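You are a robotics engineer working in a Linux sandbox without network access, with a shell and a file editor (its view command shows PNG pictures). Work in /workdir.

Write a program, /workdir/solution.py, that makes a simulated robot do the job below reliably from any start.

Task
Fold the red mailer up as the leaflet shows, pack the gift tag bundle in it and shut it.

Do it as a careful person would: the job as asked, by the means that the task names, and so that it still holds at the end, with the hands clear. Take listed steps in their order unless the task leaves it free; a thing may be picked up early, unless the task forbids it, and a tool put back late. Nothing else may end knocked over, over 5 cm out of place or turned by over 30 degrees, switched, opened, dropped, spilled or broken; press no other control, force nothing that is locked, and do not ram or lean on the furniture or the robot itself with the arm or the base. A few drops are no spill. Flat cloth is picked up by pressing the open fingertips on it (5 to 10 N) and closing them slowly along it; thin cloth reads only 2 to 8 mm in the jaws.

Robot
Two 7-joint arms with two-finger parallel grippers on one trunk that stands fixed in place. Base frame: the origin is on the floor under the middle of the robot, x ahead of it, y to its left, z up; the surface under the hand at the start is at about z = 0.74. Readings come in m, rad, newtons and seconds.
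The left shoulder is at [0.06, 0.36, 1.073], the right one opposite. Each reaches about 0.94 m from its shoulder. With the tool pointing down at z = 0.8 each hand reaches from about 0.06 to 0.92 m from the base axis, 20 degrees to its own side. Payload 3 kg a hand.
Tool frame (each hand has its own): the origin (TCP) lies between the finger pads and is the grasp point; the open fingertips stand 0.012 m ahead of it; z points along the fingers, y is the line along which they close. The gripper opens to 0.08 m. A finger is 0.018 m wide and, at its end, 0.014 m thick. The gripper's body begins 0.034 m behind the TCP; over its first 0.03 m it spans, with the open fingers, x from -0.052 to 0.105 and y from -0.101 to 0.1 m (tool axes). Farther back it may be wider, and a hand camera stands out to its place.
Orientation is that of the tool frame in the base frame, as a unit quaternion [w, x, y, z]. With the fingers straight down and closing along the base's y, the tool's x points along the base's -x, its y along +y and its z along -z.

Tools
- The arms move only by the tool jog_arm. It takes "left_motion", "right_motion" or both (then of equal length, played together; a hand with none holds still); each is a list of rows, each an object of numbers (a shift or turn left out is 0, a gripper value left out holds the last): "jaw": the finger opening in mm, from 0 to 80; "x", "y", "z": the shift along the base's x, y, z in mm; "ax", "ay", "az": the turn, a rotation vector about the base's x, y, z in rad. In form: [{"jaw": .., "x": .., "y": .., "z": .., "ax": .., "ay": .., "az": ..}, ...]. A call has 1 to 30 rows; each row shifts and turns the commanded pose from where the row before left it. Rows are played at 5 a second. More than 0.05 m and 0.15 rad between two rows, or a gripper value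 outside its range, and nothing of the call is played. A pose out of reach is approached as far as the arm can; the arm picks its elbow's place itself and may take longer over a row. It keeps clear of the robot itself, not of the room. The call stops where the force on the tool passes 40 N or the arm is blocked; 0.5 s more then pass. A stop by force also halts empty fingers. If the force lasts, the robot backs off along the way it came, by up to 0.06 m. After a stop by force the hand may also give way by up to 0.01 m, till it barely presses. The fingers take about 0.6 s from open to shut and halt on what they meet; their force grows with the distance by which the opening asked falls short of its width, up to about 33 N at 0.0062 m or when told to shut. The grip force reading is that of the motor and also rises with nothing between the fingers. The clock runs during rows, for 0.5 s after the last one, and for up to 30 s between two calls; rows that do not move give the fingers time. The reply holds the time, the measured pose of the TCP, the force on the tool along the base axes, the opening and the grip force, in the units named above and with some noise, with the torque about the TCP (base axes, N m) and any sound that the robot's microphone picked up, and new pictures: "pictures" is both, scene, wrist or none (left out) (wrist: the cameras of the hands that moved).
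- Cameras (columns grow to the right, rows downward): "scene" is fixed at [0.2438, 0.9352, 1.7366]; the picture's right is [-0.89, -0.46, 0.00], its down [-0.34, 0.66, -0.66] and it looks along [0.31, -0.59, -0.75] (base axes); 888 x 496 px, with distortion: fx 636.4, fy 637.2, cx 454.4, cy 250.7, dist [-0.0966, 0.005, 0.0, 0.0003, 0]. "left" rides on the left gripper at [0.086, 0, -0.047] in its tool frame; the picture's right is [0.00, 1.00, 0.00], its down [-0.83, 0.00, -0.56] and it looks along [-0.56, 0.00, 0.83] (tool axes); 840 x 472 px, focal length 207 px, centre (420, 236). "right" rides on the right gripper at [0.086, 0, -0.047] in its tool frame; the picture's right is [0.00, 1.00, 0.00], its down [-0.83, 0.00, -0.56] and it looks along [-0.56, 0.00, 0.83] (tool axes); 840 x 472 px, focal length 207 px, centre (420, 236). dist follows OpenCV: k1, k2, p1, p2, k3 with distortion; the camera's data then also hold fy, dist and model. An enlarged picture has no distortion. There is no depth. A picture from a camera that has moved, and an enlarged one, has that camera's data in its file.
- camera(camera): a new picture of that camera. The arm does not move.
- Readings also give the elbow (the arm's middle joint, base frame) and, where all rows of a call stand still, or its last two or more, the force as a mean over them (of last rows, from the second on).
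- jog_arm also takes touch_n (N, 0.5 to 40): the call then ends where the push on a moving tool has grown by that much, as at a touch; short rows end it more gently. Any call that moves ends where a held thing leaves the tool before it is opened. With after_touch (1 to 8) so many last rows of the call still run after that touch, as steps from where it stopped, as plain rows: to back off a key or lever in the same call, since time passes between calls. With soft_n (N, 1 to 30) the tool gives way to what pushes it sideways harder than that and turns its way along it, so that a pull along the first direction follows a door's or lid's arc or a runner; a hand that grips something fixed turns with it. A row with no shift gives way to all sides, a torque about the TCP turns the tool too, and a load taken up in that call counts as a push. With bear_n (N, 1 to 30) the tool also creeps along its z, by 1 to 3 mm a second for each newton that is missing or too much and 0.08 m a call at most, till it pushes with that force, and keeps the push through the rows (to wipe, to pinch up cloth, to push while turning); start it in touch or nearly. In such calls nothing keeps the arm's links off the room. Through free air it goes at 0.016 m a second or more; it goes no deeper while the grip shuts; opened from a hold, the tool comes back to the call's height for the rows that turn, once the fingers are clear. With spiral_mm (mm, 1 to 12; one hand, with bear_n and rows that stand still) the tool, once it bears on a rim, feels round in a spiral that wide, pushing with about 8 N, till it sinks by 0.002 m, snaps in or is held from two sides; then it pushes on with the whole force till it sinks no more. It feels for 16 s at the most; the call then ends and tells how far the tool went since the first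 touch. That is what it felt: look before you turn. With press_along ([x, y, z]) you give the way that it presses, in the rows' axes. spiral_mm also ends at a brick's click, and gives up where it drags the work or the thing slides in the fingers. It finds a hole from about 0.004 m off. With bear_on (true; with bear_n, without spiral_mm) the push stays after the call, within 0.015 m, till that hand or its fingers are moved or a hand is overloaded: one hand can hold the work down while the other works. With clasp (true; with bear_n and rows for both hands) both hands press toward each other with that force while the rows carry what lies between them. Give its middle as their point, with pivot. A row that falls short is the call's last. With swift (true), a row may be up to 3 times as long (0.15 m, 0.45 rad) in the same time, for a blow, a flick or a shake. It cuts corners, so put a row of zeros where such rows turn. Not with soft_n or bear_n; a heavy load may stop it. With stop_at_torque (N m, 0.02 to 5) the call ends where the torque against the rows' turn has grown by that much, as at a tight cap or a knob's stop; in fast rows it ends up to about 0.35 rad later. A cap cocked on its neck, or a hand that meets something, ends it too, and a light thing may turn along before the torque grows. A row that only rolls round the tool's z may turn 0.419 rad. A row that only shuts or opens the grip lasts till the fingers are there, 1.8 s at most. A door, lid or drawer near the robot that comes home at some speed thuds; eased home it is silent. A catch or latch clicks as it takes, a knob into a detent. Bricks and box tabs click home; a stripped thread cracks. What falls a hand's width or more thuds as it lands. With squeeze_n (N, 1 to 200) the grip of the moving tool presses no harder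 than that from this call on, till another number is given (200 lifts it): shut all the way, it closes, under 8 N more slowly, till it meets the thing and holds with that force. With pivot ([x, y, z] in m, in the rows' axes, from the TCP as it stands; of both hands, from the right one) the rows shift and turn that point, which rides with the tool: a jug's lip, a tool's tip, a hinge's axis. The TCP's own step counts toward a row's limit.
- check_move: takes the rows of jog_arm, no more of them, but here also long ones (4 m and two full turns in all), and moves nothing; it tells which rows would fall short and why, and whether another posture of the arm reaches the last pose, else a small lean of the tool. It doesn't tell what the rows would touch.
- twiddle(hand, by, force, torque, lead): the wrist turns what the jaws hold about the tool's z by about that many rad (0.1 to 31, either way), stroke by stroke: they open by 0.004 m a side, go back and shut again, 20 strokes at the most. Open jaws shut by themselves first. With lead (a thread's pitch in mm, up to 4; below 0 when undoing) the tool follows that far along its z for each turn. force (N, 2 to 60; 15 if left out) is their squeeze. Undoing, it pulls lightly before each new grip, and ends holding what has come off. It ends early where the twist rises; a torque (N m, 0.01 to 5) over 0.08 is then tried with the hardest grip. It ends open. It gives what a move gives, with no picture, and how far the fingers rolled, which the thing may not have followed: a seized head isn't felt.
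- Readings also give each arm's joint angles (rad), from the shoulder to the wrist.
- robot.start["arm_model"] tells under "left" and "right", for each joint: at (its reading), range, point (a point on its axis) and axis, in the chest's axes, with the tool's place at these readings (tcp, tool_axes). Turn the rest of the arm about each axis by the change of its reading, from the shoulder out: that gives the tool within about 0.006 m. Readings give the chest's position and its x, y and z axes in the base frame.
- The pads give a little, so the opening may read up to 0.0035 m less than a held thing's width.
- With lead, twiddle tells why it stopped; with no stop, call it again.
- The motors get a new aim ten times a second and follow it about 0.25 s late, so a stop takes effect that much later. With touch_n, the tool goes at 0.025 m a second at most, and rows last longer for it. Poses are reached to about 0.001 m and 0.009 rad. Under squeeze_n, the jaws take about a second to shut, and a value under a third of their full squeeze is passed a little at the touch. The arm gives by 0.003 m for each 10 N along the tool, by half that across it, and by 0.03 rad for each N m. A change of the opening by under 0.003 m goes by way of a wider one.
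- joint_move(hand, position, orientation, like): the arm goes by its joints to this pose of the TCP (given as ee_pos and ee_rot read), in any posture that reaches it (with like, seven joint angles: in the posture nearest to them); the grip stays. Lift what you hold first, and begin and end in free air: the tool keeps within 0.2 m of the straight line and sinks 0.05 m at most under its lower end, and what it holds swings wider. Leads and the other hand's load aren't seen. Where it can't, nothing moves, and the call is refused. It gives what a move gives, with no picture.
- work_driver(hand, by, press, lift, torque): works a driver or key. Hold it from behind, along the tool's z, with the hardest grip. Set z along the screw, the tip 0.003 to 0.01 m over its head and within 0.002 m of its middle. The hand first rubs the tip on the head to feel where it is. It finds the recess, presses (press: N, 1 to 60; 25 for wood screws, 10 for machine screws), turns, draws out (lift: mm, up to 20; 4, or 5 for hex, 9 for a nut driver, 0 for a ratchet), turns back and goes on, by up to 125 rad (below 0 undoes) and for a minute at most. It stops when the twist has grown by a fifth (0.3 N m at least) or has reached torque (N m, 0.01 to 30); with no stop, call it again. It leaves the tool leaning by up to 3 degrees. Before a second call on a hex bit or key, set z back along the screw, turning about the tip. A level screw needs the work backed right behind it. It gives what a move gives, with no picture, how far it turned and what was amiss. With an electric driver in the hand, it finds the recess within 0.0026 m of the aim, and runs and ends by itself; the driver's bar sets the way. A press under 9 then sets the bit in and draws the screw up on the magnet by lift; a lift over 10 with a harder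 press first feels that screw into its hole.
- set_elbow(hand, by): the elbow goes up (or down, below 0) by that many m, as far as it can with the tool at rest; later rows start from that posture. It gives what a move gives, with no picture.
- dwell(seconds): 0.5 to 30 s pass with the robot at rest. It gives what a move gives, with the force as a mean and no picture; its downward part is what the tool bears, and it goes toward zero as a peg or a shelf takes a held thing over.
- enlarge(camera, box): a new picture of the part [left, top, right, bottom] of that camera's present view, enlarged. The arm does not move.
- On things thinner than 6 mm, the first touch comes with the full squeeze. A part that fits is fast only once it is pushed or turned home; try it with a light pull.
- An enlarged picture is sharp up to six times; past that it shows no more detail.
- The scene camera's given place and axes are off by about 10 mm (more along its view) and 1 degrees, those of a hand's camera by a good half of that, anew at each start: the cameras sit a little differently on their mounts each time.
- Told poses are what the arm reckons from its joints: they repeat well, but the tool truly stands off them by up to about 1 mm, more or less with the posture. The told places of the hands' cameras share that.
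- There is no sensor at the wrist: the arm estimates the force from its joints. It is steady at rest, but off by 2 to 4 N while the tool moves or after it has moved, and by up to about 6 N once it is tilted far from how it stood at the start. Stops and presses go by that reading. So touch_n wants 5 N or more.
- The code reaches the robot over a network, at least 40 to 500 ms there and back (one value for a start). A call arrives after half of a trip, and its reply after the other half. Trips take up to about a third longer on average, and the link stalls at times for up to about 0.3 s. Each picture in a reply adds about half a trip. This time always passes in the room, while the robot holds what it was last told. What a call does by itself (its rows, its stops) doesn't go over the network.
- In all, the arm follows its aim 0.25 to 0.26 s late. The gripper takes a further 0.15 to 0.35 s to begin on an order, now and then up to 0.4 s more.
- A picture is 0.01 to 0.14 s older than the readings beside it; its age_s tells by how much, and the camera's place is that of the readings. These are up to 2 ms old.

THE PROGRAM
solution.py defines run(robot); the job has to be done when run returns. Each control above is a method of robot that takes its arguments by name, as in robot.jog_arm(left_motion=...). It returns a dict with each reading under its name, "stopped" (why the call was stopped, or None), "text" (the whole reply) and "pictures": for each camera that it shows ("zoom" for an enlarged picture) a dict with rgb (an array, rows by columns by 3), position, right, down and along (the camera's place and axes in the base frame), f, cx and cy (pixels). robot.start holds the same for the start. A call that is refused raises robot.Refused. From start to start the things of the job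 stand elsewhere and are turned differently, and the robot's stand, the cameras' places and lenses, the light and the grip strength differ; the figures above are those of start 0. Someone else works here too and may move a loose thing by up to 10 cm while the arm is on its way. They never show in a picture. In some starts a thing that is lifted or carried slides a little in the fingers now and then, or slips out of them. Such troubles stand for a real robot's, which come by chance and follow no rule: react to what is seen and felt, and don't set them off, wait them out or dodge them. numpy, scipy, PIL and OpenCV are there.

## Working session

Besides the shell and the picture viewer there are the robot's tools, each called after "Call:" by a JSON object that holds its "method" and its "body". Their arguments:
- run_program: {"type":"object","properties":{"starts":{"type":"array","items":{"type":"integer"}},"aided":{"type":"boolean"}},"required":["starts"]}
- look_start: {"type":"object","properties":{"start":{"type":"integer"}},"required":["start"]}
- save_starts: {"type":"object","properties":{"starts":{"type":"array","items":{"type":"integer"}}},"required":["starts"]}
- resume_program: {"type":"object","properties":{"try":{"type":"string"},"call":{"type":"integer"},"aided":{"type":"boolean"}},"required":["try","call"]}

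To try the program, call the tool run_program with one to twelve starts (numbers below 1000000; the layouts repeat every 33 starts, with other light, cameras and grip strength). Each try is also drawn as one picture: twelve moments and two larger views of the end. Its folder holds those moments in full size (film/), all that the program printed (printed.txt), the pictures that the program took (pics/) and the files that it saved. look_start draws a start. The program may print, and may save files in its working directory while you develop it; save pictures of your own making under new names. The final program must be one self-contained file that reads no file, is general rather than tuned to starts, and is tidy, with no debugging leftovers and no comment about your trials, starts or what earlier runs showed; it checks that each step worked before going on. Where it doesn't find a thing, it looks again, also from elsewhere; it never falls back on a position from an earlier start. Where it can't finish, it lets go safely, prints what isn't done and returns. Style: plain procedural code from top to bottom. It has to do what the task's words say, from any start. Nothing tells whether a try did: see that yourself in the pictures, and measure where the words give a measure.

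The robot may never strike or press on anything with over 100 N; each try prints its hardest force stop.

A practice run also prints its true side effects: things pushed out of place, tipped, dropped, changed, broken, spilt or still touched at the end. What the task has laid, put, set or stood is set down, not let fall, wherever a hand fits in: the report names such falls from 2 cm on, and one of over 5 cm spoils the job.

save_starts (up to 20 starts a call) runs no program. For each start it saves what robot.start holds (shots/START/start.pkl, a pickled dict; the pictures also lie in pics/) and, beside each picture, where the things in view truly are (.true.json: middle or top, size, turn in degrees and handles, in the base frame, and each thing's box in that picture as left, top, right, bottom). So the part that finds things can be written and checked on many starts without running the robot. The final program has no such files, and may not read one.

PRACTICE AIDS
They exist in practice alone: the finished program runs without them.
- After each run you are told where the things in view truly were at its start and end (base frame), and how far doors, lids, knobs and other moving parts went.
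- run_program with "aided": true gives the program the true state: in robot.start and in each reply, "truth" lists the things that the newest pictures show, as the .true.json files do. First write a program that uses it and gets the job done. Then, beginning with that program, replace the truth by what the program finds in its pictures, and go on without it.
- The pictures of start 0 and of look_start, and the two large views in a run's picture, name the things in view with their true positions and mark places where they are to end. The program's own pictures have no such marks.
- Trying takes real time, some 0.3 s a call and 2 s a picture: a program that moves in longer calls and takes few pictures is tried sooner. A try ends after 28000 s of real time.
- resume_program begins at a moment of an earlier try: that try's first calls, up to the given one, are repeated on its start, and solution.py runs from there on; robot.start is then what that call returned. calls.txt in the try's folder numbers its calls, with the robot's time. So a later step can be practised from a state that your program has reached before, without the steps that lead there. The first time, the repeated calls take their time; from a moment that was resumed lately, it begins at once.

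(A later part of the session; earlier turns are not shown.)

```bash
cd /workdir && g() { sed -E 's/ (tf|liwa|riwa|lowa|rowa|lwat|rwat)=[-0-9]*//g' | cut -c1-190; }; for r in 058_start26 058_start4 055_start2; do echo == $r; grep 'fold_ears:1[3-9]' runs/$r/log.txt | g; done; echo; for r in 058_start11 058_start32 058_start5; do echo == $r; grep -B3 'BLOCKED fold_wing' runs/$r/log.txt | head -0;  grep -B2 -A2 'STOPPED' runs/$r/log.txt | sed -E 's/ (lfe|rfe|tf|lbe|rbe|liwa|riwa|lowa|rowa|lwat|rwat)=[-0-9]*//g' | cut -c1-150 | head -18; done
```

```text
== 058_start26
  fold_ears:13 #141 t=313 L[-52.7 -54.5 26.6] f[-2 3 1] w1.9 R[154.2 125.9 25.6] f[1 -1 -1] | bwa=77 fwa=90 lbe=-6 lfe=-35 rbe=-6 rfe=81 [0 -0 1] y-0 t0
  fold_ears:15 #142 t=317 L[-52.9 -54.3 26.7] f[-2 2 1] w1.9 R[104.3 39.5 26.6] f[3 -1 0] | bwa=72 fwa=89 lbe=-6 lfe=-35 rbe=143 rfe=81 rlwi=79 [0 1 1] y1 t0
  fold_ears:17 #143 t=319 L[-52.5 -54.5 26.4] f[-1 2 1] w1.9 R[201.6 24.3 69.5] f[1 -0 -2] | bwa=78 fwa=90 lbe=-6 lfe=-35 rbe=72 rfe=81 rlwi=38 [1 -1 1] y-0 t0
  fold_ears:13 #157 t=355 L[-52.6 -54.4 26.6] f[-1 2 1] w1.9 R[154.0 123.2 26.5] f[2 -1 -2] | bwa=70 fwa=90 lbe=-6 lfe=-35 rbe=72 rfe=87 rlwi=41 [5 -0 1] y1 t0
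  fold_ears:15 #158 t=359 L[-53.1 -54.4 26.5] f[-1 2 1] w1.9 R[103.6 36.6 26.7] f[1 -1 1] | bwa=68 fwa=90 lbe=-6 lfe=-35 rbe=145 rfe=87 rlwi=36 [5 -1 1] y1 t0
  fold_ears:17 #159 t=361 L[-53.3 -54.3 26.6] f[-1 1 2] w1.9 R[201.4 21.8 70.2] f[-1 -1 -2] | bwa=68 fwa=90 lbe=-6 lfe=-35 rbe=76 rfe=87 rlwi=36 [5 -1 1] y1 t0
  fold_ears:13 #173 t=395 L[-153.7 123.9 25.3] f[-2 0 1] R[51.4 -54.8 26.4] f[0 -0 -2] w1.9 | bwa=69 fwa=90 lbe=-6 lfe=81 rbe=76 rfe=87 [-1 -1 1] y0 t0
  fold_ears:15 #174 t=399 L[-103.0 37.5 26.2] f[-3 -1 -0] R[51.5 -54.7 26.4] f[0 1 -2] w1.8 | bwa=79 fwa=90 lbe=148 lfe=81 rbe=76 rfe=87 [-1 -1 1] y0 t0
  fold_ears:17 #175 t=402 L[-201.3 22.3 69.0] f[-1 0 -1] R[51.7 -54.9 26.3] f[1 0 -2] w1.9 | bwa=78 fwa=90 lbe=75 lfe=81 rbe=76 rfe=87 [-1 -1 1] y0 t0
== 058_start4
  fold_ears:13 #131 t=302 L[-52.1 -54.1 26.4] f[-1 -0 1] w1.9 R[154.1 125.5 25.0] f[2 -1 -1] | bwa=82 fwa=90 lbe=-12 lfe=-34 rbe=-12 rfe=83 [1 1 1] y1 t0
  fold_ears:15 #132 t=306 L[-52.0 -53.7 26.6] f[-2 -0 1] w1.9 R[103.4 37.7 25.4] f[2 -1 -2] | bwa=73 fwa=90 lbe=-12 lfe=-34 rbe=140 rfe=83 rlwi=81 [-0 2 1] y2 t0
  fold_ears:17 #133 t=309 L[-51.9 -54.1 26.3] f[0 0 2] w1.9 R[201.3 23.3 69.3] f[0 -1 -2] | bwa=79 fwa=90 lbe=-12 lfe=-34 rbe=71 rfe=83 rlwi=39 [1 1 1] y1 t0
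  fold_ears:13 #149 t=349 L[-53.0 -53.9 26.5] f[-1 1 -0] w1.9 R[152.9 125.7 26.0] f[1 -1 -2] | bwa=73 fwa=90 lbe=-12 lfe=-34 rbe=71 rfe=87 rlwi=44 [4 1 1] y1 t0
  fold_ears:15 #150 t=353 L[-53.0 -53.8 26.6] f[-1 0 1] w1.9 R[102.8 38.7 26.5] f[2 -1 -1] | bwa=71 fwa=90 lbe=-12 lfe=-34 rbe=145 rfe=87 rlwi=38 [4 1 1] y1 t0
  fold_ears:17 #151 t=356 L[-53.0 -53.9 26.5] f[-0 1 1] w1.9 R[201.0 23.5 70.1] f[1 -1 -3] | bwa=71 fwa=90 lbe=-12 lfe=-34 rbe=76 rfe=87 rlwi=37 [4 0 1] y1 t0
  fold_ears:13 #167 t=395 L[-154.8 125.3 25.0] f[-2 -1 0] R[51.1 -53.7 26.7] f[-1 -1 -1] w1.9 | bwa=72 fwa=90 lbe=-12 lfe=83 rbe=76 rfe=87 [-0 -0 1] y-0 t0
  fold_ears:15 #168 t=399 L[-103.2 39.4 25.9] f[-1 -1 0] R[51.3 -53.6 26.7] f[-0 -1 -1] w1.9 | bwa=82 fwa=90 lbe=151 lfe=83 rbe=76 rfe=87 [-0 -0 1] y-0 t0
  fold_ears:17 #169 t=402 L[-201.6 23.8 69.5] f[-0 -0 0] R[51.5 -53.6 26.7] f[-0 -1 -1] w1.9 | bwa=81 fwa=90 lbe=77 lfe=83 rbe=76 rfe=87 [1 -0 1] y1 t0
== 055_start2
  fold_ears:13 #158 t=325 L[-53.1 -55.0 27.2] f[-0 -1 2] w1.8 R[152.9 125.1 26.1] f[0 -1 2] | bwa=82 fwa=90 lbe=-10 lfe=-33 rbe=-10 [1 -0 1] y0 t0
  fold_ears:15 #159 t=329 L[-53.1 -55.0 27.2] f[-1 -1 1] w1.8 R[101.7 38.0 26.0] f[-0 -2 1] | bwa=84 fwa=90 lbe=-10 lfe=-33 rbe=150 rfe=82 [1 -0 1] y0 t0
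  fold_ears:17 #160 t=331 L[-53.1 -55.0 27.1] f[-0 -1 1] w1.8 R[199.8 23.1 70.0] f[-2 -1 2] | bwa=81 fwa=90 lbe=-10 lfe=-33 rbe=76 rfe=82 [1 -0 1] y0 t0
  fold_ears:13 #173 t=364 L[-155.2 125.8 25.8] f[-1 -0 1] R[53.1 -54.5 26.6] f[-1 -3 1] w1.8 | bwa=80 fwa=90 lbe=-10 lfe=78 rbe=76 rfe=82 [1 -1 1] y0 t0
  fold_ears:15 #174 t=368 L[-104.3 38.1 25.6] f[-2 -1 2] R[52.9 -54.3 26.8] f[-1 -1 2] w1.8 | bwa=84 fwa=90 lbe=149 lfe=78 rbe=76 rfe=82 [1 -1 1] y0 t0
  fold_ears:17 #175 t=370 L[-201.9 23.2 69.8] f[-1 1 -0] R[53.2 -54.4 26.7] f[-0 -2 2] w1.8 | bwa=82 fwa=90 lbe=76 lfe=78 rbe=76 rfe=82 [1 -1 1] y0 t0

== 058_start11
  slide_blank:17 #37 t=61 L[-155.5 75.5 1.4] f[2 2 1] w0.0 R[155.4 -75.6 1.0] f[-1 -1 -0] w0.0 |  [1 -1 1] y0 t0
  slide_blank:17 #38 t=62 L[-153.3 73.4 0.5] f[1 1 0] w0.0 R[151.7 -71.4 1.2] f[-1 -1 0] w0.0 |  [1 -1 1] y0 t0
* STOPPED stopped in row 1 (left hand): the force on the tool passed its limit at 40 N (the readings [0.43 0.50 0.24 2.41 -0.47 0.26 1.09] [0.41 0.70 
  slide_blank:17 #39 t=63 L[-151.2 73.3 0.3] f[2 -1 1] R[152.1 -72.3 1.0] f[-0 -0 0] w0.0 |  [1 -1 1] y0 t0
  slide_blank:17 #40 t=64 L[-147.9 69.1 1.5] f[1 0 1] R[147.9 -68.9 1.0] f[0 -1 -1] w0.0 |  [1 -1 1] y0 t0
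--
  release_front_wall:2 #291 t=616 L[-166.8 38.5 101.4] f[-1 4 1] R[32.8 -52.0 23.4] f[3 -4 13] | bwa=85 fwa=91 llwi=97 [0 2 1] y-0 t0
  release_front_wall:6 #292 t=617 L[-166.8 38.5 101.3] f[-2 4 1] R[31.8 -50.3 23.4] f[0 -1 -1] | bwa=85 fwa=92 llwi=97 rlwi=97 [-2 -1 1] y3 t0
* STOPPED stopped in row 2 (right hand): the force on the tool passed its limit at 40 N (the reading [-0.41 0.80 0.52 1.78 0.96 0.94 -2.32] [0.29 0.75
  back_out:6 #293 t=618 L[-166.8 38.4 101.4] f[-2 4 2] R[31.8 -50.4 23.4] f[1 -1 -1] | bwa=85 fwa=92 llwi=97 rlwi=97 [-2 -0 1] y3 t0
  back_out:7 #294 t=620 L[-210.8 38.1 125.0] f[-1 4 1] R[31.8 -50.4 23.4] f[1 -1 -1] | bwa=85 fwa=92 rlwi=97 [-2 -0 1] y3 t0
--
  release_front_wall:2 #326 t=686 L[-164.6 39.6 102.5] f[-2 6 -0] R[34.0 -52.8 22.9] f[2 -4 11] | bwa=85 fwa=92 llwi=101 [0 13 1] y-0 t0
  release_front_wall:6 #327 t=688 L[-164.6 40.1 102.2] f[-2 5 -0] R[33.2 -49.9 23.3] f[0 -1 0] | bwa=85 fwa=92 llwi=101 [-0 4 1] y-0 t0
* STOPPED stopped in row 4 (right hand): the force on the tool passed its limit at 40 N (the reading [-0.53 0.86 0.67 1.79 0.83 0.86 -2.25] [0.30 0.75
  back_out:6 #328 t=690 L[-164.6 39.8 102.3] f[-2 5 -0] R[32.8 -49.9 23.4] f[0 -2 0] | bwa=85 fwa=92 llwi=101 [-0 4 1] y-0 t0
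  back_out:7 #329 t=691 L[-208.5 39.6 125.4] f[-1 4 0] R[32.7 -50.0 23.5] f[0 -1 -1] | bwa=85 fwa=92 l=-1 rlwi=97 [-0 4 1] y-0 t0
--
== 058_start32
  release_front_wall:6 #298 t=740 L[-29.6 -51.0 22.5] f[-1 -6 26] R[165.4 39.4 102.5] f[1 0 3] | bwa=86 fwa=91 rlwi=98 [-2 15 1] y3 t0
  release_front_wall:6 #299 t=743 L[-29.4 -48.7 22.8] f[-0 0 2] R[165.5 39.8 102.1] f[1 -0 4] | bwa=86 fwa=91 rlwi=98 [-1 9 1] y3 t0
* STOPPED stopped in row 5 (left hand): the force on the tool passed its limit at 46 N (the readings [0.28 0.75 0.24 1.82 -0.29 0.58 -0.83] [-0.26 0.8
  back_out:6 #300 t=745 L[-29.4 -48.7 22.9] f[-1 1 3] R[165.4 39.8 102.2] f[1 -0 4] | bwa=86 fwa=91 rlwi=98 [-1 9 1] y3 t0
  back_out:7 #301 t=747 L[-29.3 -48.6 22.9] f[-0 -0 4] R[209.4 40.0 125.7] f[0 1 3] | bwa=86 fwa=91 llwi=31 [-1 9 1] y3 t0
--
  release_front_wall:6 #353 t=885 R[53.3 -6.6 22.9] f[3 -1 26] | bwa=84 fwa=90 l=-1 llwi=68 [-12 27 1] y88 t0
  release_front_wall:6 #354 t=888 R[51.5 -6.2 23.6] f[0 -2 1] | bwa=84 fwa=90 l=-1 llwi=68 [-9 25 1] y90 t0
* STOPPED stopped in row 5 (right hand): the force on the tool passed its limit at 40 N (the reading [-0.41 0.19 0.13 2.09 -0.03 0.86 -1.04] [0.02 0.9
  back_out:6 #355 t=890 R[51.7 -5.5 23.3] f[0 -1 3] | bwa=84 fwa=90 l=-1 llwi=68 [-8 25 1] y91 t0
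  back_out:7 #356 t=892 R[51.6 -5.4 23.3] f[1 -1 3] | bwa=84 fwa=90 l=-1 llwi=68 [-8 25 1] y91 t0
--
  shut_lid:21 #374 t=936 L[-1.3 45.7 49.8] f[-0 -4 1] R[-0.1 -85.2 53.7] f[0 -1 2] | bwa=92 fwa=91 l=12 llwi=66 rlwi=102 [3 -35 1] y-0 t0
  shut_lid:22 #375 t=938 L[-1.2 45.7 49.9] f[1 -2 -0] R[2.1 -84.6 52.9] f[-1 -3 4] | bwa=92 fwa=92 l=12 llwi=66 rlwi=102 [4 -34 1] y-0 t0
* STOPPED stopped in row 8 (right hand): the force on the tool passed its limit at 44 N (the reading [-0.09 0.84 0.46 1.75 0.68 0.48 -1.85] [0.19 0.91
  back_out:6 #376 t=940 L[-1.4 45.7 49.7] f[0 -2 1] R[1.3 -84.6 52.2] f[0 -2 4] | bwa=92 fwa=92 l=12 llwi=66 rlwi=101 [6 -33 1] y-0 t0
  back_out:7 #377 t=942 L[-1.2 45.7 49.6] f[1 -1 0] R[0.8 -109.4 95.2] f[-1 -1 2] | bwa=92 fwa=92 l=12 llwi=66 rlwi=101 [6 -33 1] y-0 t0
--
== 058_start5
  lock_side_wall:11 #201 t=479 L[-87.6 -13.9 2.0] f[-7 -1 8] w2.2 R[55.4 -54.2 27.2] f[3 1 2] w1.9 | bwa=87 fwa=90 [-6 -1 1] y0 t0
  lock_side_wall:9 #202 t=480 L[-86.7 -14.4 2.3] f[-1 0 2] R[55.3 -54.7 27.3] f[-0 1 -0] w1.9 | bwa=86 fwa=90 [-6 -1 1] y0 t0
* STOPPED stopped in row 2 (left hand): the force on the tool passed its limit at 40 N (the readings [0.49 0.72 -0.06 1.91 0.08 0.51 0.35] [0.15 0.67 
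  back_out:6 #203 t=482 L[-86.9 -13.4 2.5] f[-1 0 1] R[55.2 -54.3 27.3] f[-1 -0 -0] w1.9 | bwa=86 fwa=90 [-6 -0 1] y0 t0
  back_out:7 #204 t=484 L[-87.3 -13.8 51.6] f[-1 -0 0] R[55.3 -54.3 27.3] f[-0 -0 -1] w1.9 | bwa=85 fwa=90 [-6 -0 1] y0 t0
--
  release_front_wall:6 #312 t=700 L[-30.0 -51.0 23.1] f[0 -2 20] R[165.3 40.4 102.2] f[-0 1 -1] | bwa=84 fwa=90 rlwi=66 [3 14 1] y0 t0
  release_front_wall:6 #313 t=703 L[-29.5 -47.6 23.1] f[1 0 2] R[165.3 40.9 101.8] f[0 1 -1] | bwa=84 fwa=90 rlwi=66 [2 11 1] y2 t0
* STOPPED stopped in row 5 (left hand): the force on the tool passed its limit at 40 N (the readings [0.25 0.67 0.25 1.98 -0.32 0.50 -0.90] [-0.51 0.8
  back_out:6 #314 t=704 L[-29.4 -47.8 23.1] f[1 1 2] R[165.3 40.8 101.9] f[0 1 -1] | bwa=84 fwa=90 rlwi=66 [2 11 1] y2 t0
  back_out:7 #315 t=706 L[-29.4 -48.0 23.2] f[1 1 1] R[209.1 40.3 124.8] f[-1 2 -2] | bwa=84 fwa=90 l=-6 rlwi=66 [2 11 1] y2 t0
--
  release_front_wall:6 #372 t=834 R[60.8 -71.4 22.8] f[4 -1 28] | bwa=85 fwa=91 llwi=97 [-6 -40 1] y92 t0
  release_front_wall:6 #373 t=836 R[57.4 -70.5 23.0] f[2 -1 4] | bwa=85 fwa=91 llwi=97 [-0 -40 1] y94 t0
* STOPPED stopped in row 5 (right hand): the force on the tool passed its limit at 41 N (the reading [-0.41 0.19 0.13 2.09 -0.03 0.86 -1.05] [-0.04 0.
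  back_out:6 #374 t=838 R[57.7 -70.3 23.0] f[1 -0 3] | bwa=85 fwa=91 llwi=97 [2 -39 1] y94 t0
  back_out:7 #375 t=840 R[58.1 -70.6 23.2] f[0 0 3] | bwa=85 fwa=91 llwi=97 [2 -39 1] y94 t0
--
```

```bash
cd /workdir && g() { sed -E 's/ (tf|rfe|rbe|rlwi|fwa)=[-0-9]*//g' | cut -c1-190; }; awk '/rock_mailer|close_side/{f=1} f' runs/058_start5/log.txt | g | head -64
```

```text
  rock_mailer:8 #176 t=430 R[51.9 -53.3 37.1] f[-4 -1 13] w1.9 | bwa=75 l=-5 lbe=77 lfe=84 lowa=8 lwat=1 riwa=1 rowa=20 rwat=1 [-10 -0 30] y0 t20
  rock_mailer:9 #177 t=432 R[53.5 -54.2 27.6] f[1 1 -0] | bwa=75 l=-6 lbe=77 lfe=84 lowa=6 riwa=1 rowa=5 rwat=1 [-6 2 1] y-1 t0
  rock_mailer:10 #178 t=433 R[53.5 -54.3 27.5] f[1 1 0] w1.9 | bwa=75 l=-6 lbe=77 lfe=84 lowa=6 riwa=1 rowa=5 rwat=1 [-7 -0 1] y0 t0
  close_side:6 #179 t=434 R[53.5 -54.4 27.5] f[-1 0 8] w1.9 | bwa=75 l=-6 lbe=77 lfe=84 lowa=6 riwa=1 rowa=5 rwat=1 [-7 -0 1] y0 t0
  right_back_wall:7 #181 t=439 L[-56.8 108.9 171.7] f[-2 -1 0] R[53.6 -54.3 27.6] f[-1 0 8] w1.9 | bwa=75 l=-6 lbe=77 lfe=84 riwa=1 rowa=5 rwat=1 [-7 -0 1] y0 t0
  right_back_wall:8 #182 t=445 R[53.7 -54.3 27.6] f[-1 1 9] w1.9 | bwa=88 l=-2 lbe=77 lfe=84 riwa=1 rowa=5 rwat=1 [-7 -0 1] y0 t0
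  roll_side_wall:11 #184 t=448 L[-196.7 -5.8 18.0] f[-1 -2 -0] w0.0 R[53.8 -54.2 27.5] f[-0 0 9] w1.9 | bwa=88 lbe=77 lfe=84 lowa=6 riwa=1 rowa=5 rwat=1 [-7 -0 1] y0 t0
  roll_side_wall:12 #185 t=456 L[-80.1 -12.4 47.9] f[0 -0 0] R[53.9 -54.1 27.5] f[0 0 9] w1.9 | bwa=88 l=-2 lbe=77 lfe=84 lowa=6 rowa=5 rwat=1 [-7 -0 1] y0 t0
  roll_side_wall:12 #186 t=457 L[-79.8 -12.4 33.9] f[-0 -0 -0] R[53.9 -54.1 27.5] f[-0 0 9] w1.9 | bwa=88 lbe=77 lfe=84 lowa=6 riwa=1 rowa=5 rwat=1 [-7 -0 1] y0 t0
  roll_side_wall:14 #187 t=458 L[-71.2 -12.3 32.4] f[-0 -1 -1] R[53.9 -54.1 27.5] f[0 1 8] w1.9 | bwa=88 l=-2 lbe=77 lfe=95 lowa=6 rowa=5 rwat=1 [-7 -0 1] y0 t0
  roll_side_wall:14 #188 t=460 L[-71.4 -12.3 24.3] f[0 -1 -0] R[54.0 -54.1 27.5] f[0 1 9] w1.9 | bwa=88 lbe=77 lfe=95 lowa=6 riwa=1 rowa=5 rwat=1 [-7 -0 1] y0 t0
  roll_side_wall:14 #189 t=461 L[-73.1 -12.3 17.2] f[0 -0 -1] R[54.0 -54.1 27.5] f[0 1 9] w1.9 | bwa=88 lbe=77 lfe=95 lowa=6 riwa=1 rowa=5 rwat=1 [-7 -0 1] y0 t0
  roll_side_wall:14 #190 t=462 L[-75.7 -12.5 12.5] f[-0 -1 -1] R[54.0 -54.1 27.5] f[0 1 8] w1.9 | bwa=88 lbe=77 lfe=94 lowa=6 riwa=1 rowa=5 rwat=1 [-7 -0 1] y0 t0
  roll_side_wall:14 #191 t=463 L[-79.2 -12.3 12.9] f[-0 -1 -1] R[54.0 -54.1 27.5] f[1 1 9] w1.9 | bwa=88 lbe=77 lfe=95 lowa=6 riwa=1 rowa=5 rwat=1 [-7 -0 1] y0 t0
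  roll_side_wall:14 #192 t=465 L[-82.2 -13.0 13.8] f[-0 -1 -1] R[54.0 -54.0 27.5] f[0 1 8] w1.9 | bwa=88 lbe=77 lfe=95 lowa=6 riwa=1 rowa=5 rwat=1 [-7 -0 1] y0 t0
  roll_side_wall:14 #193 t=466 L[-87.8 -12.1 14.3] f[-6 -0 -1] w1.6 R[56.2 -53.6 27.3] f[4 -1 8] w1.9 | bwa=88 lbe=77 lfe=91 lowa=6 riwa=1 rowa=5 rwat=1 [-5 -0 1] y0 t0
  close_side:10 #194 t=466 L[-87.6 -12.1 14.3] f[-6 -0 -1] w1.6 R[56.4 -53.9 27.4] f[5 0 2] w1.9 | bwa=88 lbe=77 lfe=91 lowa=6 riwa=1 rowa=5 rwat=1 [-5 -0 1] y0 t0
  lock_side_wall:8 #195 t=468 L[-84.3 -12.4 15.3] f[-1 -1 -1] R[53.2 -54.7 27.1] f[-1 0 3] w1.9 | bwa=88 lbe=77 lfe=96 lowa=6 riwa=1 rowa=5 rwat=1 [-8 -1 1] y0 t0
  lock_side_wall:9 #196 t=470 L[-85.2 -13.2 5.1] f[-1 -1 -0] R[53.4 -54.6 27.1] f[-1 0 3] w1.9 | bwa=88 lbe=77 lfe=94 lowa=6 riwa=1 rowa=5 rwat=1 [-8 -1 1] y0 t0
  lock_side_wall:11 #197 t=472 L[-86.4 -12.9 5.2] f[-5 1 -0] w2.6 R[56.3 -53.8 27.2] f[5 -1 3] w1.9 | bwa=88 lbe=77 lfe=93 lowa=6 riwa=1 rowa=5 rwat=1 [-5 -0 1] y0 t0
  lock_side_wall:9 #198 t=474 L[-85.0 -13.6 2.5] f[-1 -1 0] R[54.7 -54.1 27.4] f[2 0 5] w1.9 | bwa=87 lbe=77 lfe=93 lowa=2 riwa=1 rowa=5 rwat=1 [-6 -0 1] y0 t0
  lock_side_wall:11 #199 t=475 L[-85.7 -13.6 2.6] f[-3 -0 -1] w3.5 R[54.6 -54.2 27.5] f[2 1 4] w1.9 | bwa=87 lbe=77 lfe=96 lowa=4 riwa=1 rowa=5 rwat=1 [-6 -0 1] y0 t0
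  lock_side_wall:9 #200 t=477 L[-84.8 -13.7 2.3] f[-2 -1 6] R[54.5 -54.4 27.5] f[1 0 3] w1.9 | bwa=87 lbe=77 lfe=93 riwa=1 rowa=5 rwat=1 [-7 -1 1] y0 t0
  lock_side_wall:11 #201 t=479 L[-87.6 -13.9 2.0] f[-7 -1 8] w2.2 R[55.4 -54.2 27.2] f[3 1 2] w1.9 | bwa=87 lbe=77 lfe=92 riwa=1 rowa=5 rwat=1 [-6 -1 1] y0 t0
  lock_side_wall:9 #202 t=480 L[-86.7 -14.4 2.3] f[-1 0 2] R[55.3 -54.7 27.3] f[-0 1 -0] w1.9 | bwa=86 lbe=77 lfe=89 lowa=1 riwa=1 rowa=5 rwat=1 [-6 -1 1] y0 t0
* STOPPED stopped in row 2 (left hand): the force on the tool passed its limit at 40 N (the readings [0.49 0.72 -0.06 1.91 0.08 0.51 0.35] [0.15 0.67 0.37 2.04 0.98 0.35 -2.04]
  back_out:6 #203 t=482 L[-86.9 -13.4 2.5] f[-1 0 1] R[55.2 -54.3 27.3] f[-1 -0 -0] w1.9 | bwa=86 lbe=77 lfe=85 riwa=1 rowa=5 rwat=1 [-6 -0 1] y0 t0
  back_out:7 #204 t=484 L[-87.3 -13.8 51.6] f[-1 -0 0] R[55.3 -54.3 27.3] f[-0 -0 -1] w1.9 | bwa=85 lbe=77 lfe=85 lowa=5 riwa=1 rowa=5 [-6 -0 1] y0 t0
  back_out:6 #205 t=486 L[-87.2 -13.7 51.6] f[-1 -0 1] R[55.2 -54.3 27.4] f[-0 -0 -0] | bwa=85 lbe=77 lfe=85 lowa=5 riwa=1 rowa=5 [-6 -0 1] y0 t0
  back_out:7 #206 t=488 L[-87.2 -13.8 51.6] f[-1 -0 1] R[81.9 -53.7 68.5] f[-1 -1 -1] | bwa=85 lbe=77 lfe=85 lowa=5 riwa=1 rowa=5 [-6 -0 1] y0 t0
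* BLOCKED close_side
* seen #212 t=500 [634.4 26.2 -91.7] sh0.66 err[2.2 0.7 0.7] front=91 back=87 lid=-3 flap=-4 fe+=71 be+=78 fe-=71 be-=79 | l=-2 riwa=1 rowa=5
  pinch_front_wall:4 #214 t=506 R[51.5 -53.6 27.0] f[0 1 0] | bwa=85 l=-2 lbe=77 lfe=85 lowa=5 riwa=1 rowa=5 [2 1 1] y1 t0
  pinch_front_wall:5 #215 t=508 R[51.7 -53.7 26.9] f[0 1 -0] w1.9 | bwa=85 l=-3 lbe=77 lfe=85 lowa=5 riwa=1 rowa=5 [3 -0 1] y-0 t0
  rock_mailer:8 #216 t=513 R[50.4 -53.3 31.6] f[-1 0 0] w1.9 | bwa=79 l=-3 lbe=77 lfe=85 lowa=26 riwa=1 rowa=5 [1 -0 3] y-0 t2
  rock_mailer:9 #217 t=515 R[51.9 -53.4 26.7] f[-0 1 0] | bwa=79 l=-3 lbe=77 lfe=85 lowa=26 riwa=1 rowa=5 [1 1 1] y-0 t0
  rock_mailer:10 #218 t=516 R[51.9 -53.3 26.7] f[-0 2 1] w1.9 | bwa=79 l=-3 lbe=77 lfe=85 lowa=26 riwa=1 rowa=5 [1 1 1] y-0 t0
  close_side:6 #219 t=517 R[51.9 -53.5 26.6] f[-1 2 7] w1.9 | bwa=79 l=-3 lbe=77 lfe=85 lowa=26 riwa=1 rowa=5 [1 1 1] y-0 t0
  right_back_wall:7 #221 t=521 L[-57.1 108.5 171.5] f[0 -2 1] R[52.1 -53.6 26.6] f[-1 1 8] w1.9 | bwa=79 l=-3 lbe=77 lfe=85 riwa=1 rowa=5 [1 1 1] y-0 t0
  right_back_wall:8 #222 t=526 R[52.2 -53.6 26.6] f[-1 1 7] w1.9 | bwa=88 lbe=76 lfe=84 riwa=1 rowa=4 [1 -0 1] y-0 t0
  roll_side_wall:11 #224 t=530 L[-196.7 -4.9 17.3] f[-1 -1 -0] w0.0 R[52.2 -53.6 26.6] f[-1 1 7] w1.9 | bwa=88 lbe=76 lfe=84 lowa=19 riwa=1 rowa=4 [1 1 1] y-0 t0
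  roll_side_wall:12 #225 t=538 L[-80.6 -11.0 48.3] f[-0 1 2] R[52.5 -53.5 26.6] f[1 0 7] w1.9 | bwa=82 lbe=96 lfe=90 liwa=25 lowa=90 lwat=78 rowa=4 [2 1 1] y-0 t0
  roll_side_wall:12 #226 t=538 L[-78.8 -11.5 34.0] f[1 1 1] R[52.5 -53.6 26.6] f[-0 0 7] w1.9 | bwa=82 lbe=94 lfe=90 liwa=51 lowa=90 lwat=80 rowa=4 [2 1 1] y-0 t0
  roll_side_wall:14 #227 t=540 L[-70.9 -11.8 31.5] f[1 -1 1] R[52.5 -53.6 26.6] f[-0 1 6] w1.9 | bwa=83 lbe=89 lfe=89 liwa=48 lowa=88 lwat=82 rowa=4 [1 1 1] y-0 t0
  roll_side_wall:14 #228 t=541 L[-71.2 -11.1 23.8] f[1 0 1] R[52.4 -53.6 26.6] f[-0 1 6] w1.9 | bwa=83 lbe=89 lfe=89 liwa=54 lowa=88 lwat=85 rowa=4 [1 1 1] y-0 t0
  roll_side_wall:14 #229 t=543 L[-72.6 -11.3 16.8] f[1 0 1] R[52.4 -53.6 26.6] f[0 1 7] w1.9 | bwa=83 lbe=89 lfe=89 liwa=61 lowa=88 lwat=87 rowa=4 [1 1 1] y-0 t0
  roll_side_wall:14 #230 t=544 L[-75.4 -11.4 12.1] f[1 1 1] R[52.4 -53.6 26.6] f[1 1 6] w1.9 | bwa=84 lbe=89 lfe=89 liwa=68 lowa=89 lwat=89 rowa=4 [1 1 1] y-0 t0
  roll_side_wall:14 #231 t=546 L[-78.5 -11.4 12.4] f[1 0 0] R[52.3 -53.6 26.6] f[0 1 6] w1.9 | bwa=84 lbe=89 lfe=89 liwa=76 lowa=89 lwat=89 rowa=4 [1 1 1] y-0 t0
  roll_side_wall:14 #232 t=546 L[-81.4 -11.8 13.2] f[4 -0 -2] R[51.0 -53.4 26.4] f[-2 2 6] w1.9 | bwa=84 lbe=89 lfe=89 liwa=90 lowa=89 lwat=81 rowa=4 [0 -0 1] y-0 t0
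  roll_side_wall:14 #233 t=548 L[-83.8 -11.4 14.0] f[4 0 0] w6.1 R[51.2 -53.4 26.4] f[-2 1 5] w1.9 | bwa=84 lbe=90 lfe=90 liwa=104 lowa=90 lwat=76 rowa=4 [-1 1 1] y-0 t0
  close_side:10 #234 t=549 L[-83.9 -11.3 14.3] f[4 1 -0] w6.1 R[51.2 -53.1 26.7] f[-2 0 1] w1.9 | bwa=84 lbe=90 lfe=90 liwa=104 lowa=90 lwat=76 rowa=4 [-1 1 2] y-0 t0
  lock_side_wall:8 #235 t=550 L[-83.8 -11.3 14.0] f[2 -0 0] R[51.8 -53.1 26.5] f[-1 1 0] w1.9 | bwa=84 lbe=89 lfe=90 liwa=100 lowa=90 lwat=80 rowa=4 [0 1 1] y-0 t0
  lock_side_wall:9 #236 t=552 L[-84.0 -11.6 5.8] f[2 -0 4] R[51.6 -53.2 26.5] f[-2 1 0] w1.9 | bwa=84 lbe=89 lfe=90 liwa=92 lowa=90 lwat=88 rowa=4 [0 1 1] y-0 t0
*  > heard: click, click
  lock_side_wall:14 #237 t=554 L[-84.6 -11.3 99.5] f[-0 0 0] R[51.7 -53.1 26.5] f[-1 1 0] w1.9 | l=-2 lbe=89 lfe=90 liwa=92 lowa=89 lwat=87 rowa=4 [0 1 1] y-0 t0
* seen #244 t=569 [635.5 27.8 -92.8] sh0.81 err[1.8 -0.4 0.8] back=89 lid=-10 flap=8 fe+=72 be+=77 | l=-2 rowa=4
  pinch_front_wall:4 #246 t=575 L[-53.5 -54.0 27.6] f[-1 -1 1] | bwa=84 l=-2 lbe=89 lfe=90 liwa=92 lowa=89 lwat=87 rowa=4 [-3 -1 1] y2 t0
  pinch_front_wall:5 #247 t=576 L[-53.6 -53.9 27.6] f[-1 -1 1] w1.9 | bwa=84 l=-3 lbe=89 lfe=90 liwa=92 lowa=89 lwat=87 rowa=4 [-1 -1 1] y-0 t0
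  rock_mailer:8 #248 t=582 L[-51.8 -53.3 32.2] f[1 -1 2] w1.9 | bwa=84 l=-3 lbe=89 lfe=90 liwa=92 lowa=89 lwat=87 rowa=25 [3 -0 7] y-0 t2
  rock_mailer:9 #249 t=583 L[-53.2 -53.0 27.2] f[1 -2 1] | bwa=84 l=-3 lbe=89 lfe=90 liwa=92 lowa=90 lwat=87 rowa=23 [-0 0 1] y-0 t0
  rock_mailer:10 #250 t=585 L[-53.3 -52.9 27.3] f[0 -2 1] w1.9 | bwa=84 l=-3 lbe=89 lfe=90 liwa=92 lowa=89 lwat=87 rowa=23 [-1 0 1] y-0 t0
  close_side:6 #251 t=586 L[-53.3 -53.1 27.3] f[1 -1 7] w1.9 | bwa=84 l=-3 lbe=89 lfe=90 liwa=92 lowa=89 lwat=87 rowa=23 [-1 0 1] y-0 t0
  roll_side_wall:11 #253 t=590 L[-53.5 -53.3 27.2] f[1 -1 9] w1.9 R[197.3 -3.3 18.2] f[1 1 -0] w0.0 | bwa=84 lbe=89 lfe=90 liwa=92 lowa=89 lwat=87 rowa=23 [-1 -1 1] y-0 t0
  roll_side_wall:12 #254 t=597 L[-53.7 -53.3 27.2] f[1 -1 7] w1.9 R[80.8 -10.5 49.2] f[-0 -0 4] | bwa=84 lbe=89 lfe=90 liwa=92 lowa=89 lwat=87 riwa=10 rowa=90 rwat=89 [-1 0 1] y-0 t0
```

```bash
cd /workdir && tail -32 runs/058_start25/log.txt | cut -c1-190; tail -32 runs/058_start25/joints.txt | cut -c1-150 | awk 'NR%3==0 || NR>26'
```

```text
  slide_blank:17 #47 t=73 L[166.4 138.5 1.1] f[1 -1 -1] w0.0 R[-58.2 -89.7 1.1] f[-0 0 -2] w0.0 |  [55 21 1] y70 t0
  slide_blank:19 #48 t=74 L[172.2 141.3 5.6] f[2 -0 -2] w0.0 R[-64.2 -92.2 5.9] f[1 -2 -2] w0.0 |  [55 21 1] y70 t0
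* seen #54 t=89 [511.2 158.4 -176.0] sh1.00 err[0.2 -0.6 0.0]  | 
  slide_blank:10 #56 t=93 L[-154.7 -77.3 7.0] f[2 1 -0] w0.0 R[156.0 76.8 5.3] f[-0 -1 -1] w0.0 |  [0 -1 1] y0 t0
  slide_blank:11 #57 t=95 L[-154.2 -77.5 0.4] f[4 0 4] w0.0 R[155.9 76.5 0.1] f[1 1 4] w0.0 |  [0 -1 1] y0 t0
  slide_blank:17 #58 t=96 L[-154.2 -77.6 2.2] f[1 -0 -2] w0.0 R[155.8 76.6 1.0] f[-0 -2 -0] w0.0 |  [0 -1 1] y0 t0
  slide_blank:17 #59 t=97 L[-151.6 -74.8 1.1] f[1 -1 -0] w0.0 R[153.1 73.9 1.1] f[0 -1 0] w0.0 |  [0 -1 1] y0 t0
  slide_blank:17 #60 t=97 L[-147.5 -71.1 1.3] f[0 -0 2] w0.0 R[148.9 70.2 1.2] f[-0 1 -1] w0.0 |  [0 -1 1] y0 t0
  slide_blank:17 #61 t=98 L[-144.2 -67.0 1.3] f[0 -2 2] w0.0 R[145.4 66.7 0.3] f[0 -1 -0] w0.0 |  [0 0 1] y0 t0
  slide_blank:17 #62 t=100 L[-132.5 -89.8 0.9] f[-0 2 -2] w0.0 R[136.7 88.2 1.1] f[-1 -1 -0] w0.0 |  [2 0 1] y6 t0
  slide_blank:17 #63 t=102 L[-117.5 -111.1 0.8] f[0 -2 1] w0.0 R[124.8 108.0 0.7] f[-1 -1 -1] w0.0 |  [3 0 1] y15 t0
  slide_blank:17 #64 t=103 L[-99.0 -129.3 1.1] f[1 -0 -1] w0.0 R[109.6 125.1 0.7] f[0 -1 -1] w0.0 |  [4 0 1] y24 t0
  slide_blank:17 #65 t=105 L[-78.4 -144.5 1.3] f[-0 1 -1] w0.0 R[90.9 139.8 0.4] f[1 -1 -1] w0.0 |  [4 0 1] y33 t0
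  slide_blank:17 #66 t=106 L[-55.3 -155.7 1.2] f[-1 0 -0] w0.0 R[71.0 150.7 0.6] f[-0 -0 -1] w0.0 |  [4 1 1] y41 t0
  slide_blank:17 #67 t=108 L[-32.6 -164.3 1.5] f[-1 -1 0] w0.0 R[48.2 157.9 0.8] f[-0 -1 -1] w0.0 |  [3 0 1] y50 t0
  slide_blank:17 #68 t=109 L[-9.1 -167.2 0.9] f[-0 -2 1] w0.0 R[23.6 161.5 0.7] f[-1 -1 -1] w0.0 |  [2 0 1] y59 t0
  slide_blank:17 #69 t=110 L[14.8 -167.0 1.4] f[1 -1 2] w0.0 R[1.0 161.4 0.8] f[-0 0 -1] w0.0 |  [1 -1 1] y67 t0
  slide_blank:17 #70 t=112 L[38.3 -162.9 1.2] f[-0 -3 -0] w0.0 R[-22.8 157.0 1.1] f[-1 -0 -0] w0.0 |  [1 -2 1] y76 t0
  slide_blank:17 #71 t=113 L[59.8 -156.4 1.0] f[-1 -4 0] w0.0 R[-44.8 150.7 0.5] f[-2 1 -1] w0.0 |  [1 -4 1] y84 t0
  slide_blank:17 #72 t=115 L[83.9 -157.2 0.6] f[0 -3 -1] w0.0 R[-20.3 149.0 1.0] f[-1 1 -2] w0.0 |  [25 -5 1] y84 t0
  slide_blank:17 #73 t=116 L[108.2 -159.0 0.9] f[1 -3 0] w0.0 R[3.3 146.9 0.7] f[-1 2 -0] w0.0 |  [49 -7 1] y85 t0
  slide_blank:17 #74 t=118 L[131.9 -160.8 1.4] f[-1 -4 1] w0.0 R[26.6 145.1 0.6] f[-2 3 -1] w0.0 |  [73 -9 1] y85 t0
  slide_blank:17 #75 t=120 L[155.8 -162.6 1.1] f[2 -4 -1] w0.0 R[51.3 143.7 0.6] f[-2 3 -0] w0.0 |  [97 -10 1] y84 t0
  slide_blank:19 #76 t=120 L[159.5 -166.5 6.4] f[1 1 -1] w0.0 R[47.8 147.9 4.9] f[-0 -1 -1] w0.0 | lfe=1 [97 -10 1] y85 t0
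*  > left hand out of reach, approached as far as the arm can: row 3 (row 3: joint 4 at its end (1 is at the shoulder); short by 0.013 m and 0.0 rad)
  back_out:7 #78 t=123 L[159.1 -166.3 46.5] f[1 -1 1] w0.0 R[47.6 148.1 56.2] f[-1 0 -1] w0.0 | lfe=1 [97 -10 1] y85 t0
*  > left hand out of reach, approached as far as the arm can: row 1 (row 1: joint 4 at its end (1 is at the shoulder); short by 0.008 m and 0.0 rad)
  back_out:7 #79 t=125 L[159.2 -166.6 46.1] f[1 0 2] w0.0 R[47.5 147.2 106.0] f[-1 -1 -1] w0.0 | lfe=1 [97 -10 1] y85 t0
*  > left hand out of reach, approached as far as the arm can: row 2 (row 2: joint 4 at its end (1 is at the shoulder); short by 0.008 m and 0.0 rad)
  back_out:7 #81 t=126 L[159.4 -167.0 47.6] f[2 -1 -0] w0.0 R[46.9 147.1 118.0] f[-0 -1 -2] w0.0 | lfe=1 [97 -10 1] y85 t0
*  > left hand out of reach, approached as far as the arm can: row 1 (row 1: joint 4 at its end (1 is at the shoulder); short by 0.01 m and 0.0 rad)
  back_out:7 #82 t=128 L[159.3 -166.9 47.6] f[1 -1 0] w0.0 R[47.4 146.9 168.6] f[-0 -1 -1] w0.0 | lfe=1 [97 -10 1] y85 t0
53 camera look [-0.27, 0.19, -0.01, 2.09, 0.01, 0.86, -1.07] [0.63, 0.44, 0.29, 1.68, -0.14, 1.04, 0.9]
56 jog_arm slide_blank [0.15, 0.7, 0.03, 1.94, -0.04, 0.5, 0.21] [0.69, 0.56, 0.23, 2.25, -0.35, 0.37, 1.21]
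59 jog_arm slide_blank [0.16, 0.7, 0.03, 1.95, -0.04, 0.49, 0.22] [0.7, 0.58, 0.22, 2.23, -0.35, 0.36, 1.21]
62 jog_arm slide_blank [0.14, 0.66, 0.03, 2.04, -0.04, 0.44, 0.2] [0.66, 0.58, 0.22, 2.23, -0.35, 0.36, 1.17]
65 jog_arm slide_blank [0.07, 0.55, 0.03, 2.27, -0.04, 0.32, 0.13] [0.54, 0.57, 0.21, 2.25, -0.34, 0.35, 1.03]
68 jog_arm slide_blank [0.04, 0.45, 0.02, 2.51, -0.05, 0.18, 0.11] [0.44, 0.64, 0.21, 2.11, -0.32, 0.43, 0.9]
71 jog_arm slide_blank [0.11, 0.37, 0.0, 2.71, -0.04, 0.06, 0.16] [0.42, 0.76, 0.22, 1.86, -0.29, 0.56, 0.82]
74 jog_arm slide_blank [0.17, 0.3, -0.01, 2.92, -0.04, -0.08, 0.19] [0.48, 0.65, 0.2, 2.08, -0.31, 0.44, 0.92]
77 jog_arm travel [-0.31, 0.07, 0.34, 3.03, -0.46, 0.05, 0.48] [0.45, 0.48, 0.26, 2.19, -0.26, 0.5, 0.91]
78 jog_arm back_out [-0.5, 0.06, 0.51, 3.03, -0.49, 0.06, 0.5] [0.45, 0.48, 0.26, 2.19, -0.26, 0.5, 0.91]
79 jog_arm back_out [-0.49, 0.06, 0.5, 3.03, -0.49, 0.06, 0.5] [0.42, 0.37, 0.3, 2.2, -0.2, 0.6, 0.86]
80 jog_arm travel [-0.61, 0.06, 0.62, 3.03, -0.5, 0.07, 0.5] [0.42, 0.35, 0.3, 2.2, -0.18, 0.62, 0.85]
81 jog_arm back_out [-0.61, 0.06, 0.62, 3.03, -0.5, 0.07, 0.5] [0.42, 0.35, 0.3, 2.2, -0.18, 0.62, 0.85]
82 jog_arm back_out [-0.62, 0.06, 0.62, 3.03, -0.49, 0.07, 0.5] [0.4, 0.24, 0.33, 2.19, -0.12, 0.73, 0.81]
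```

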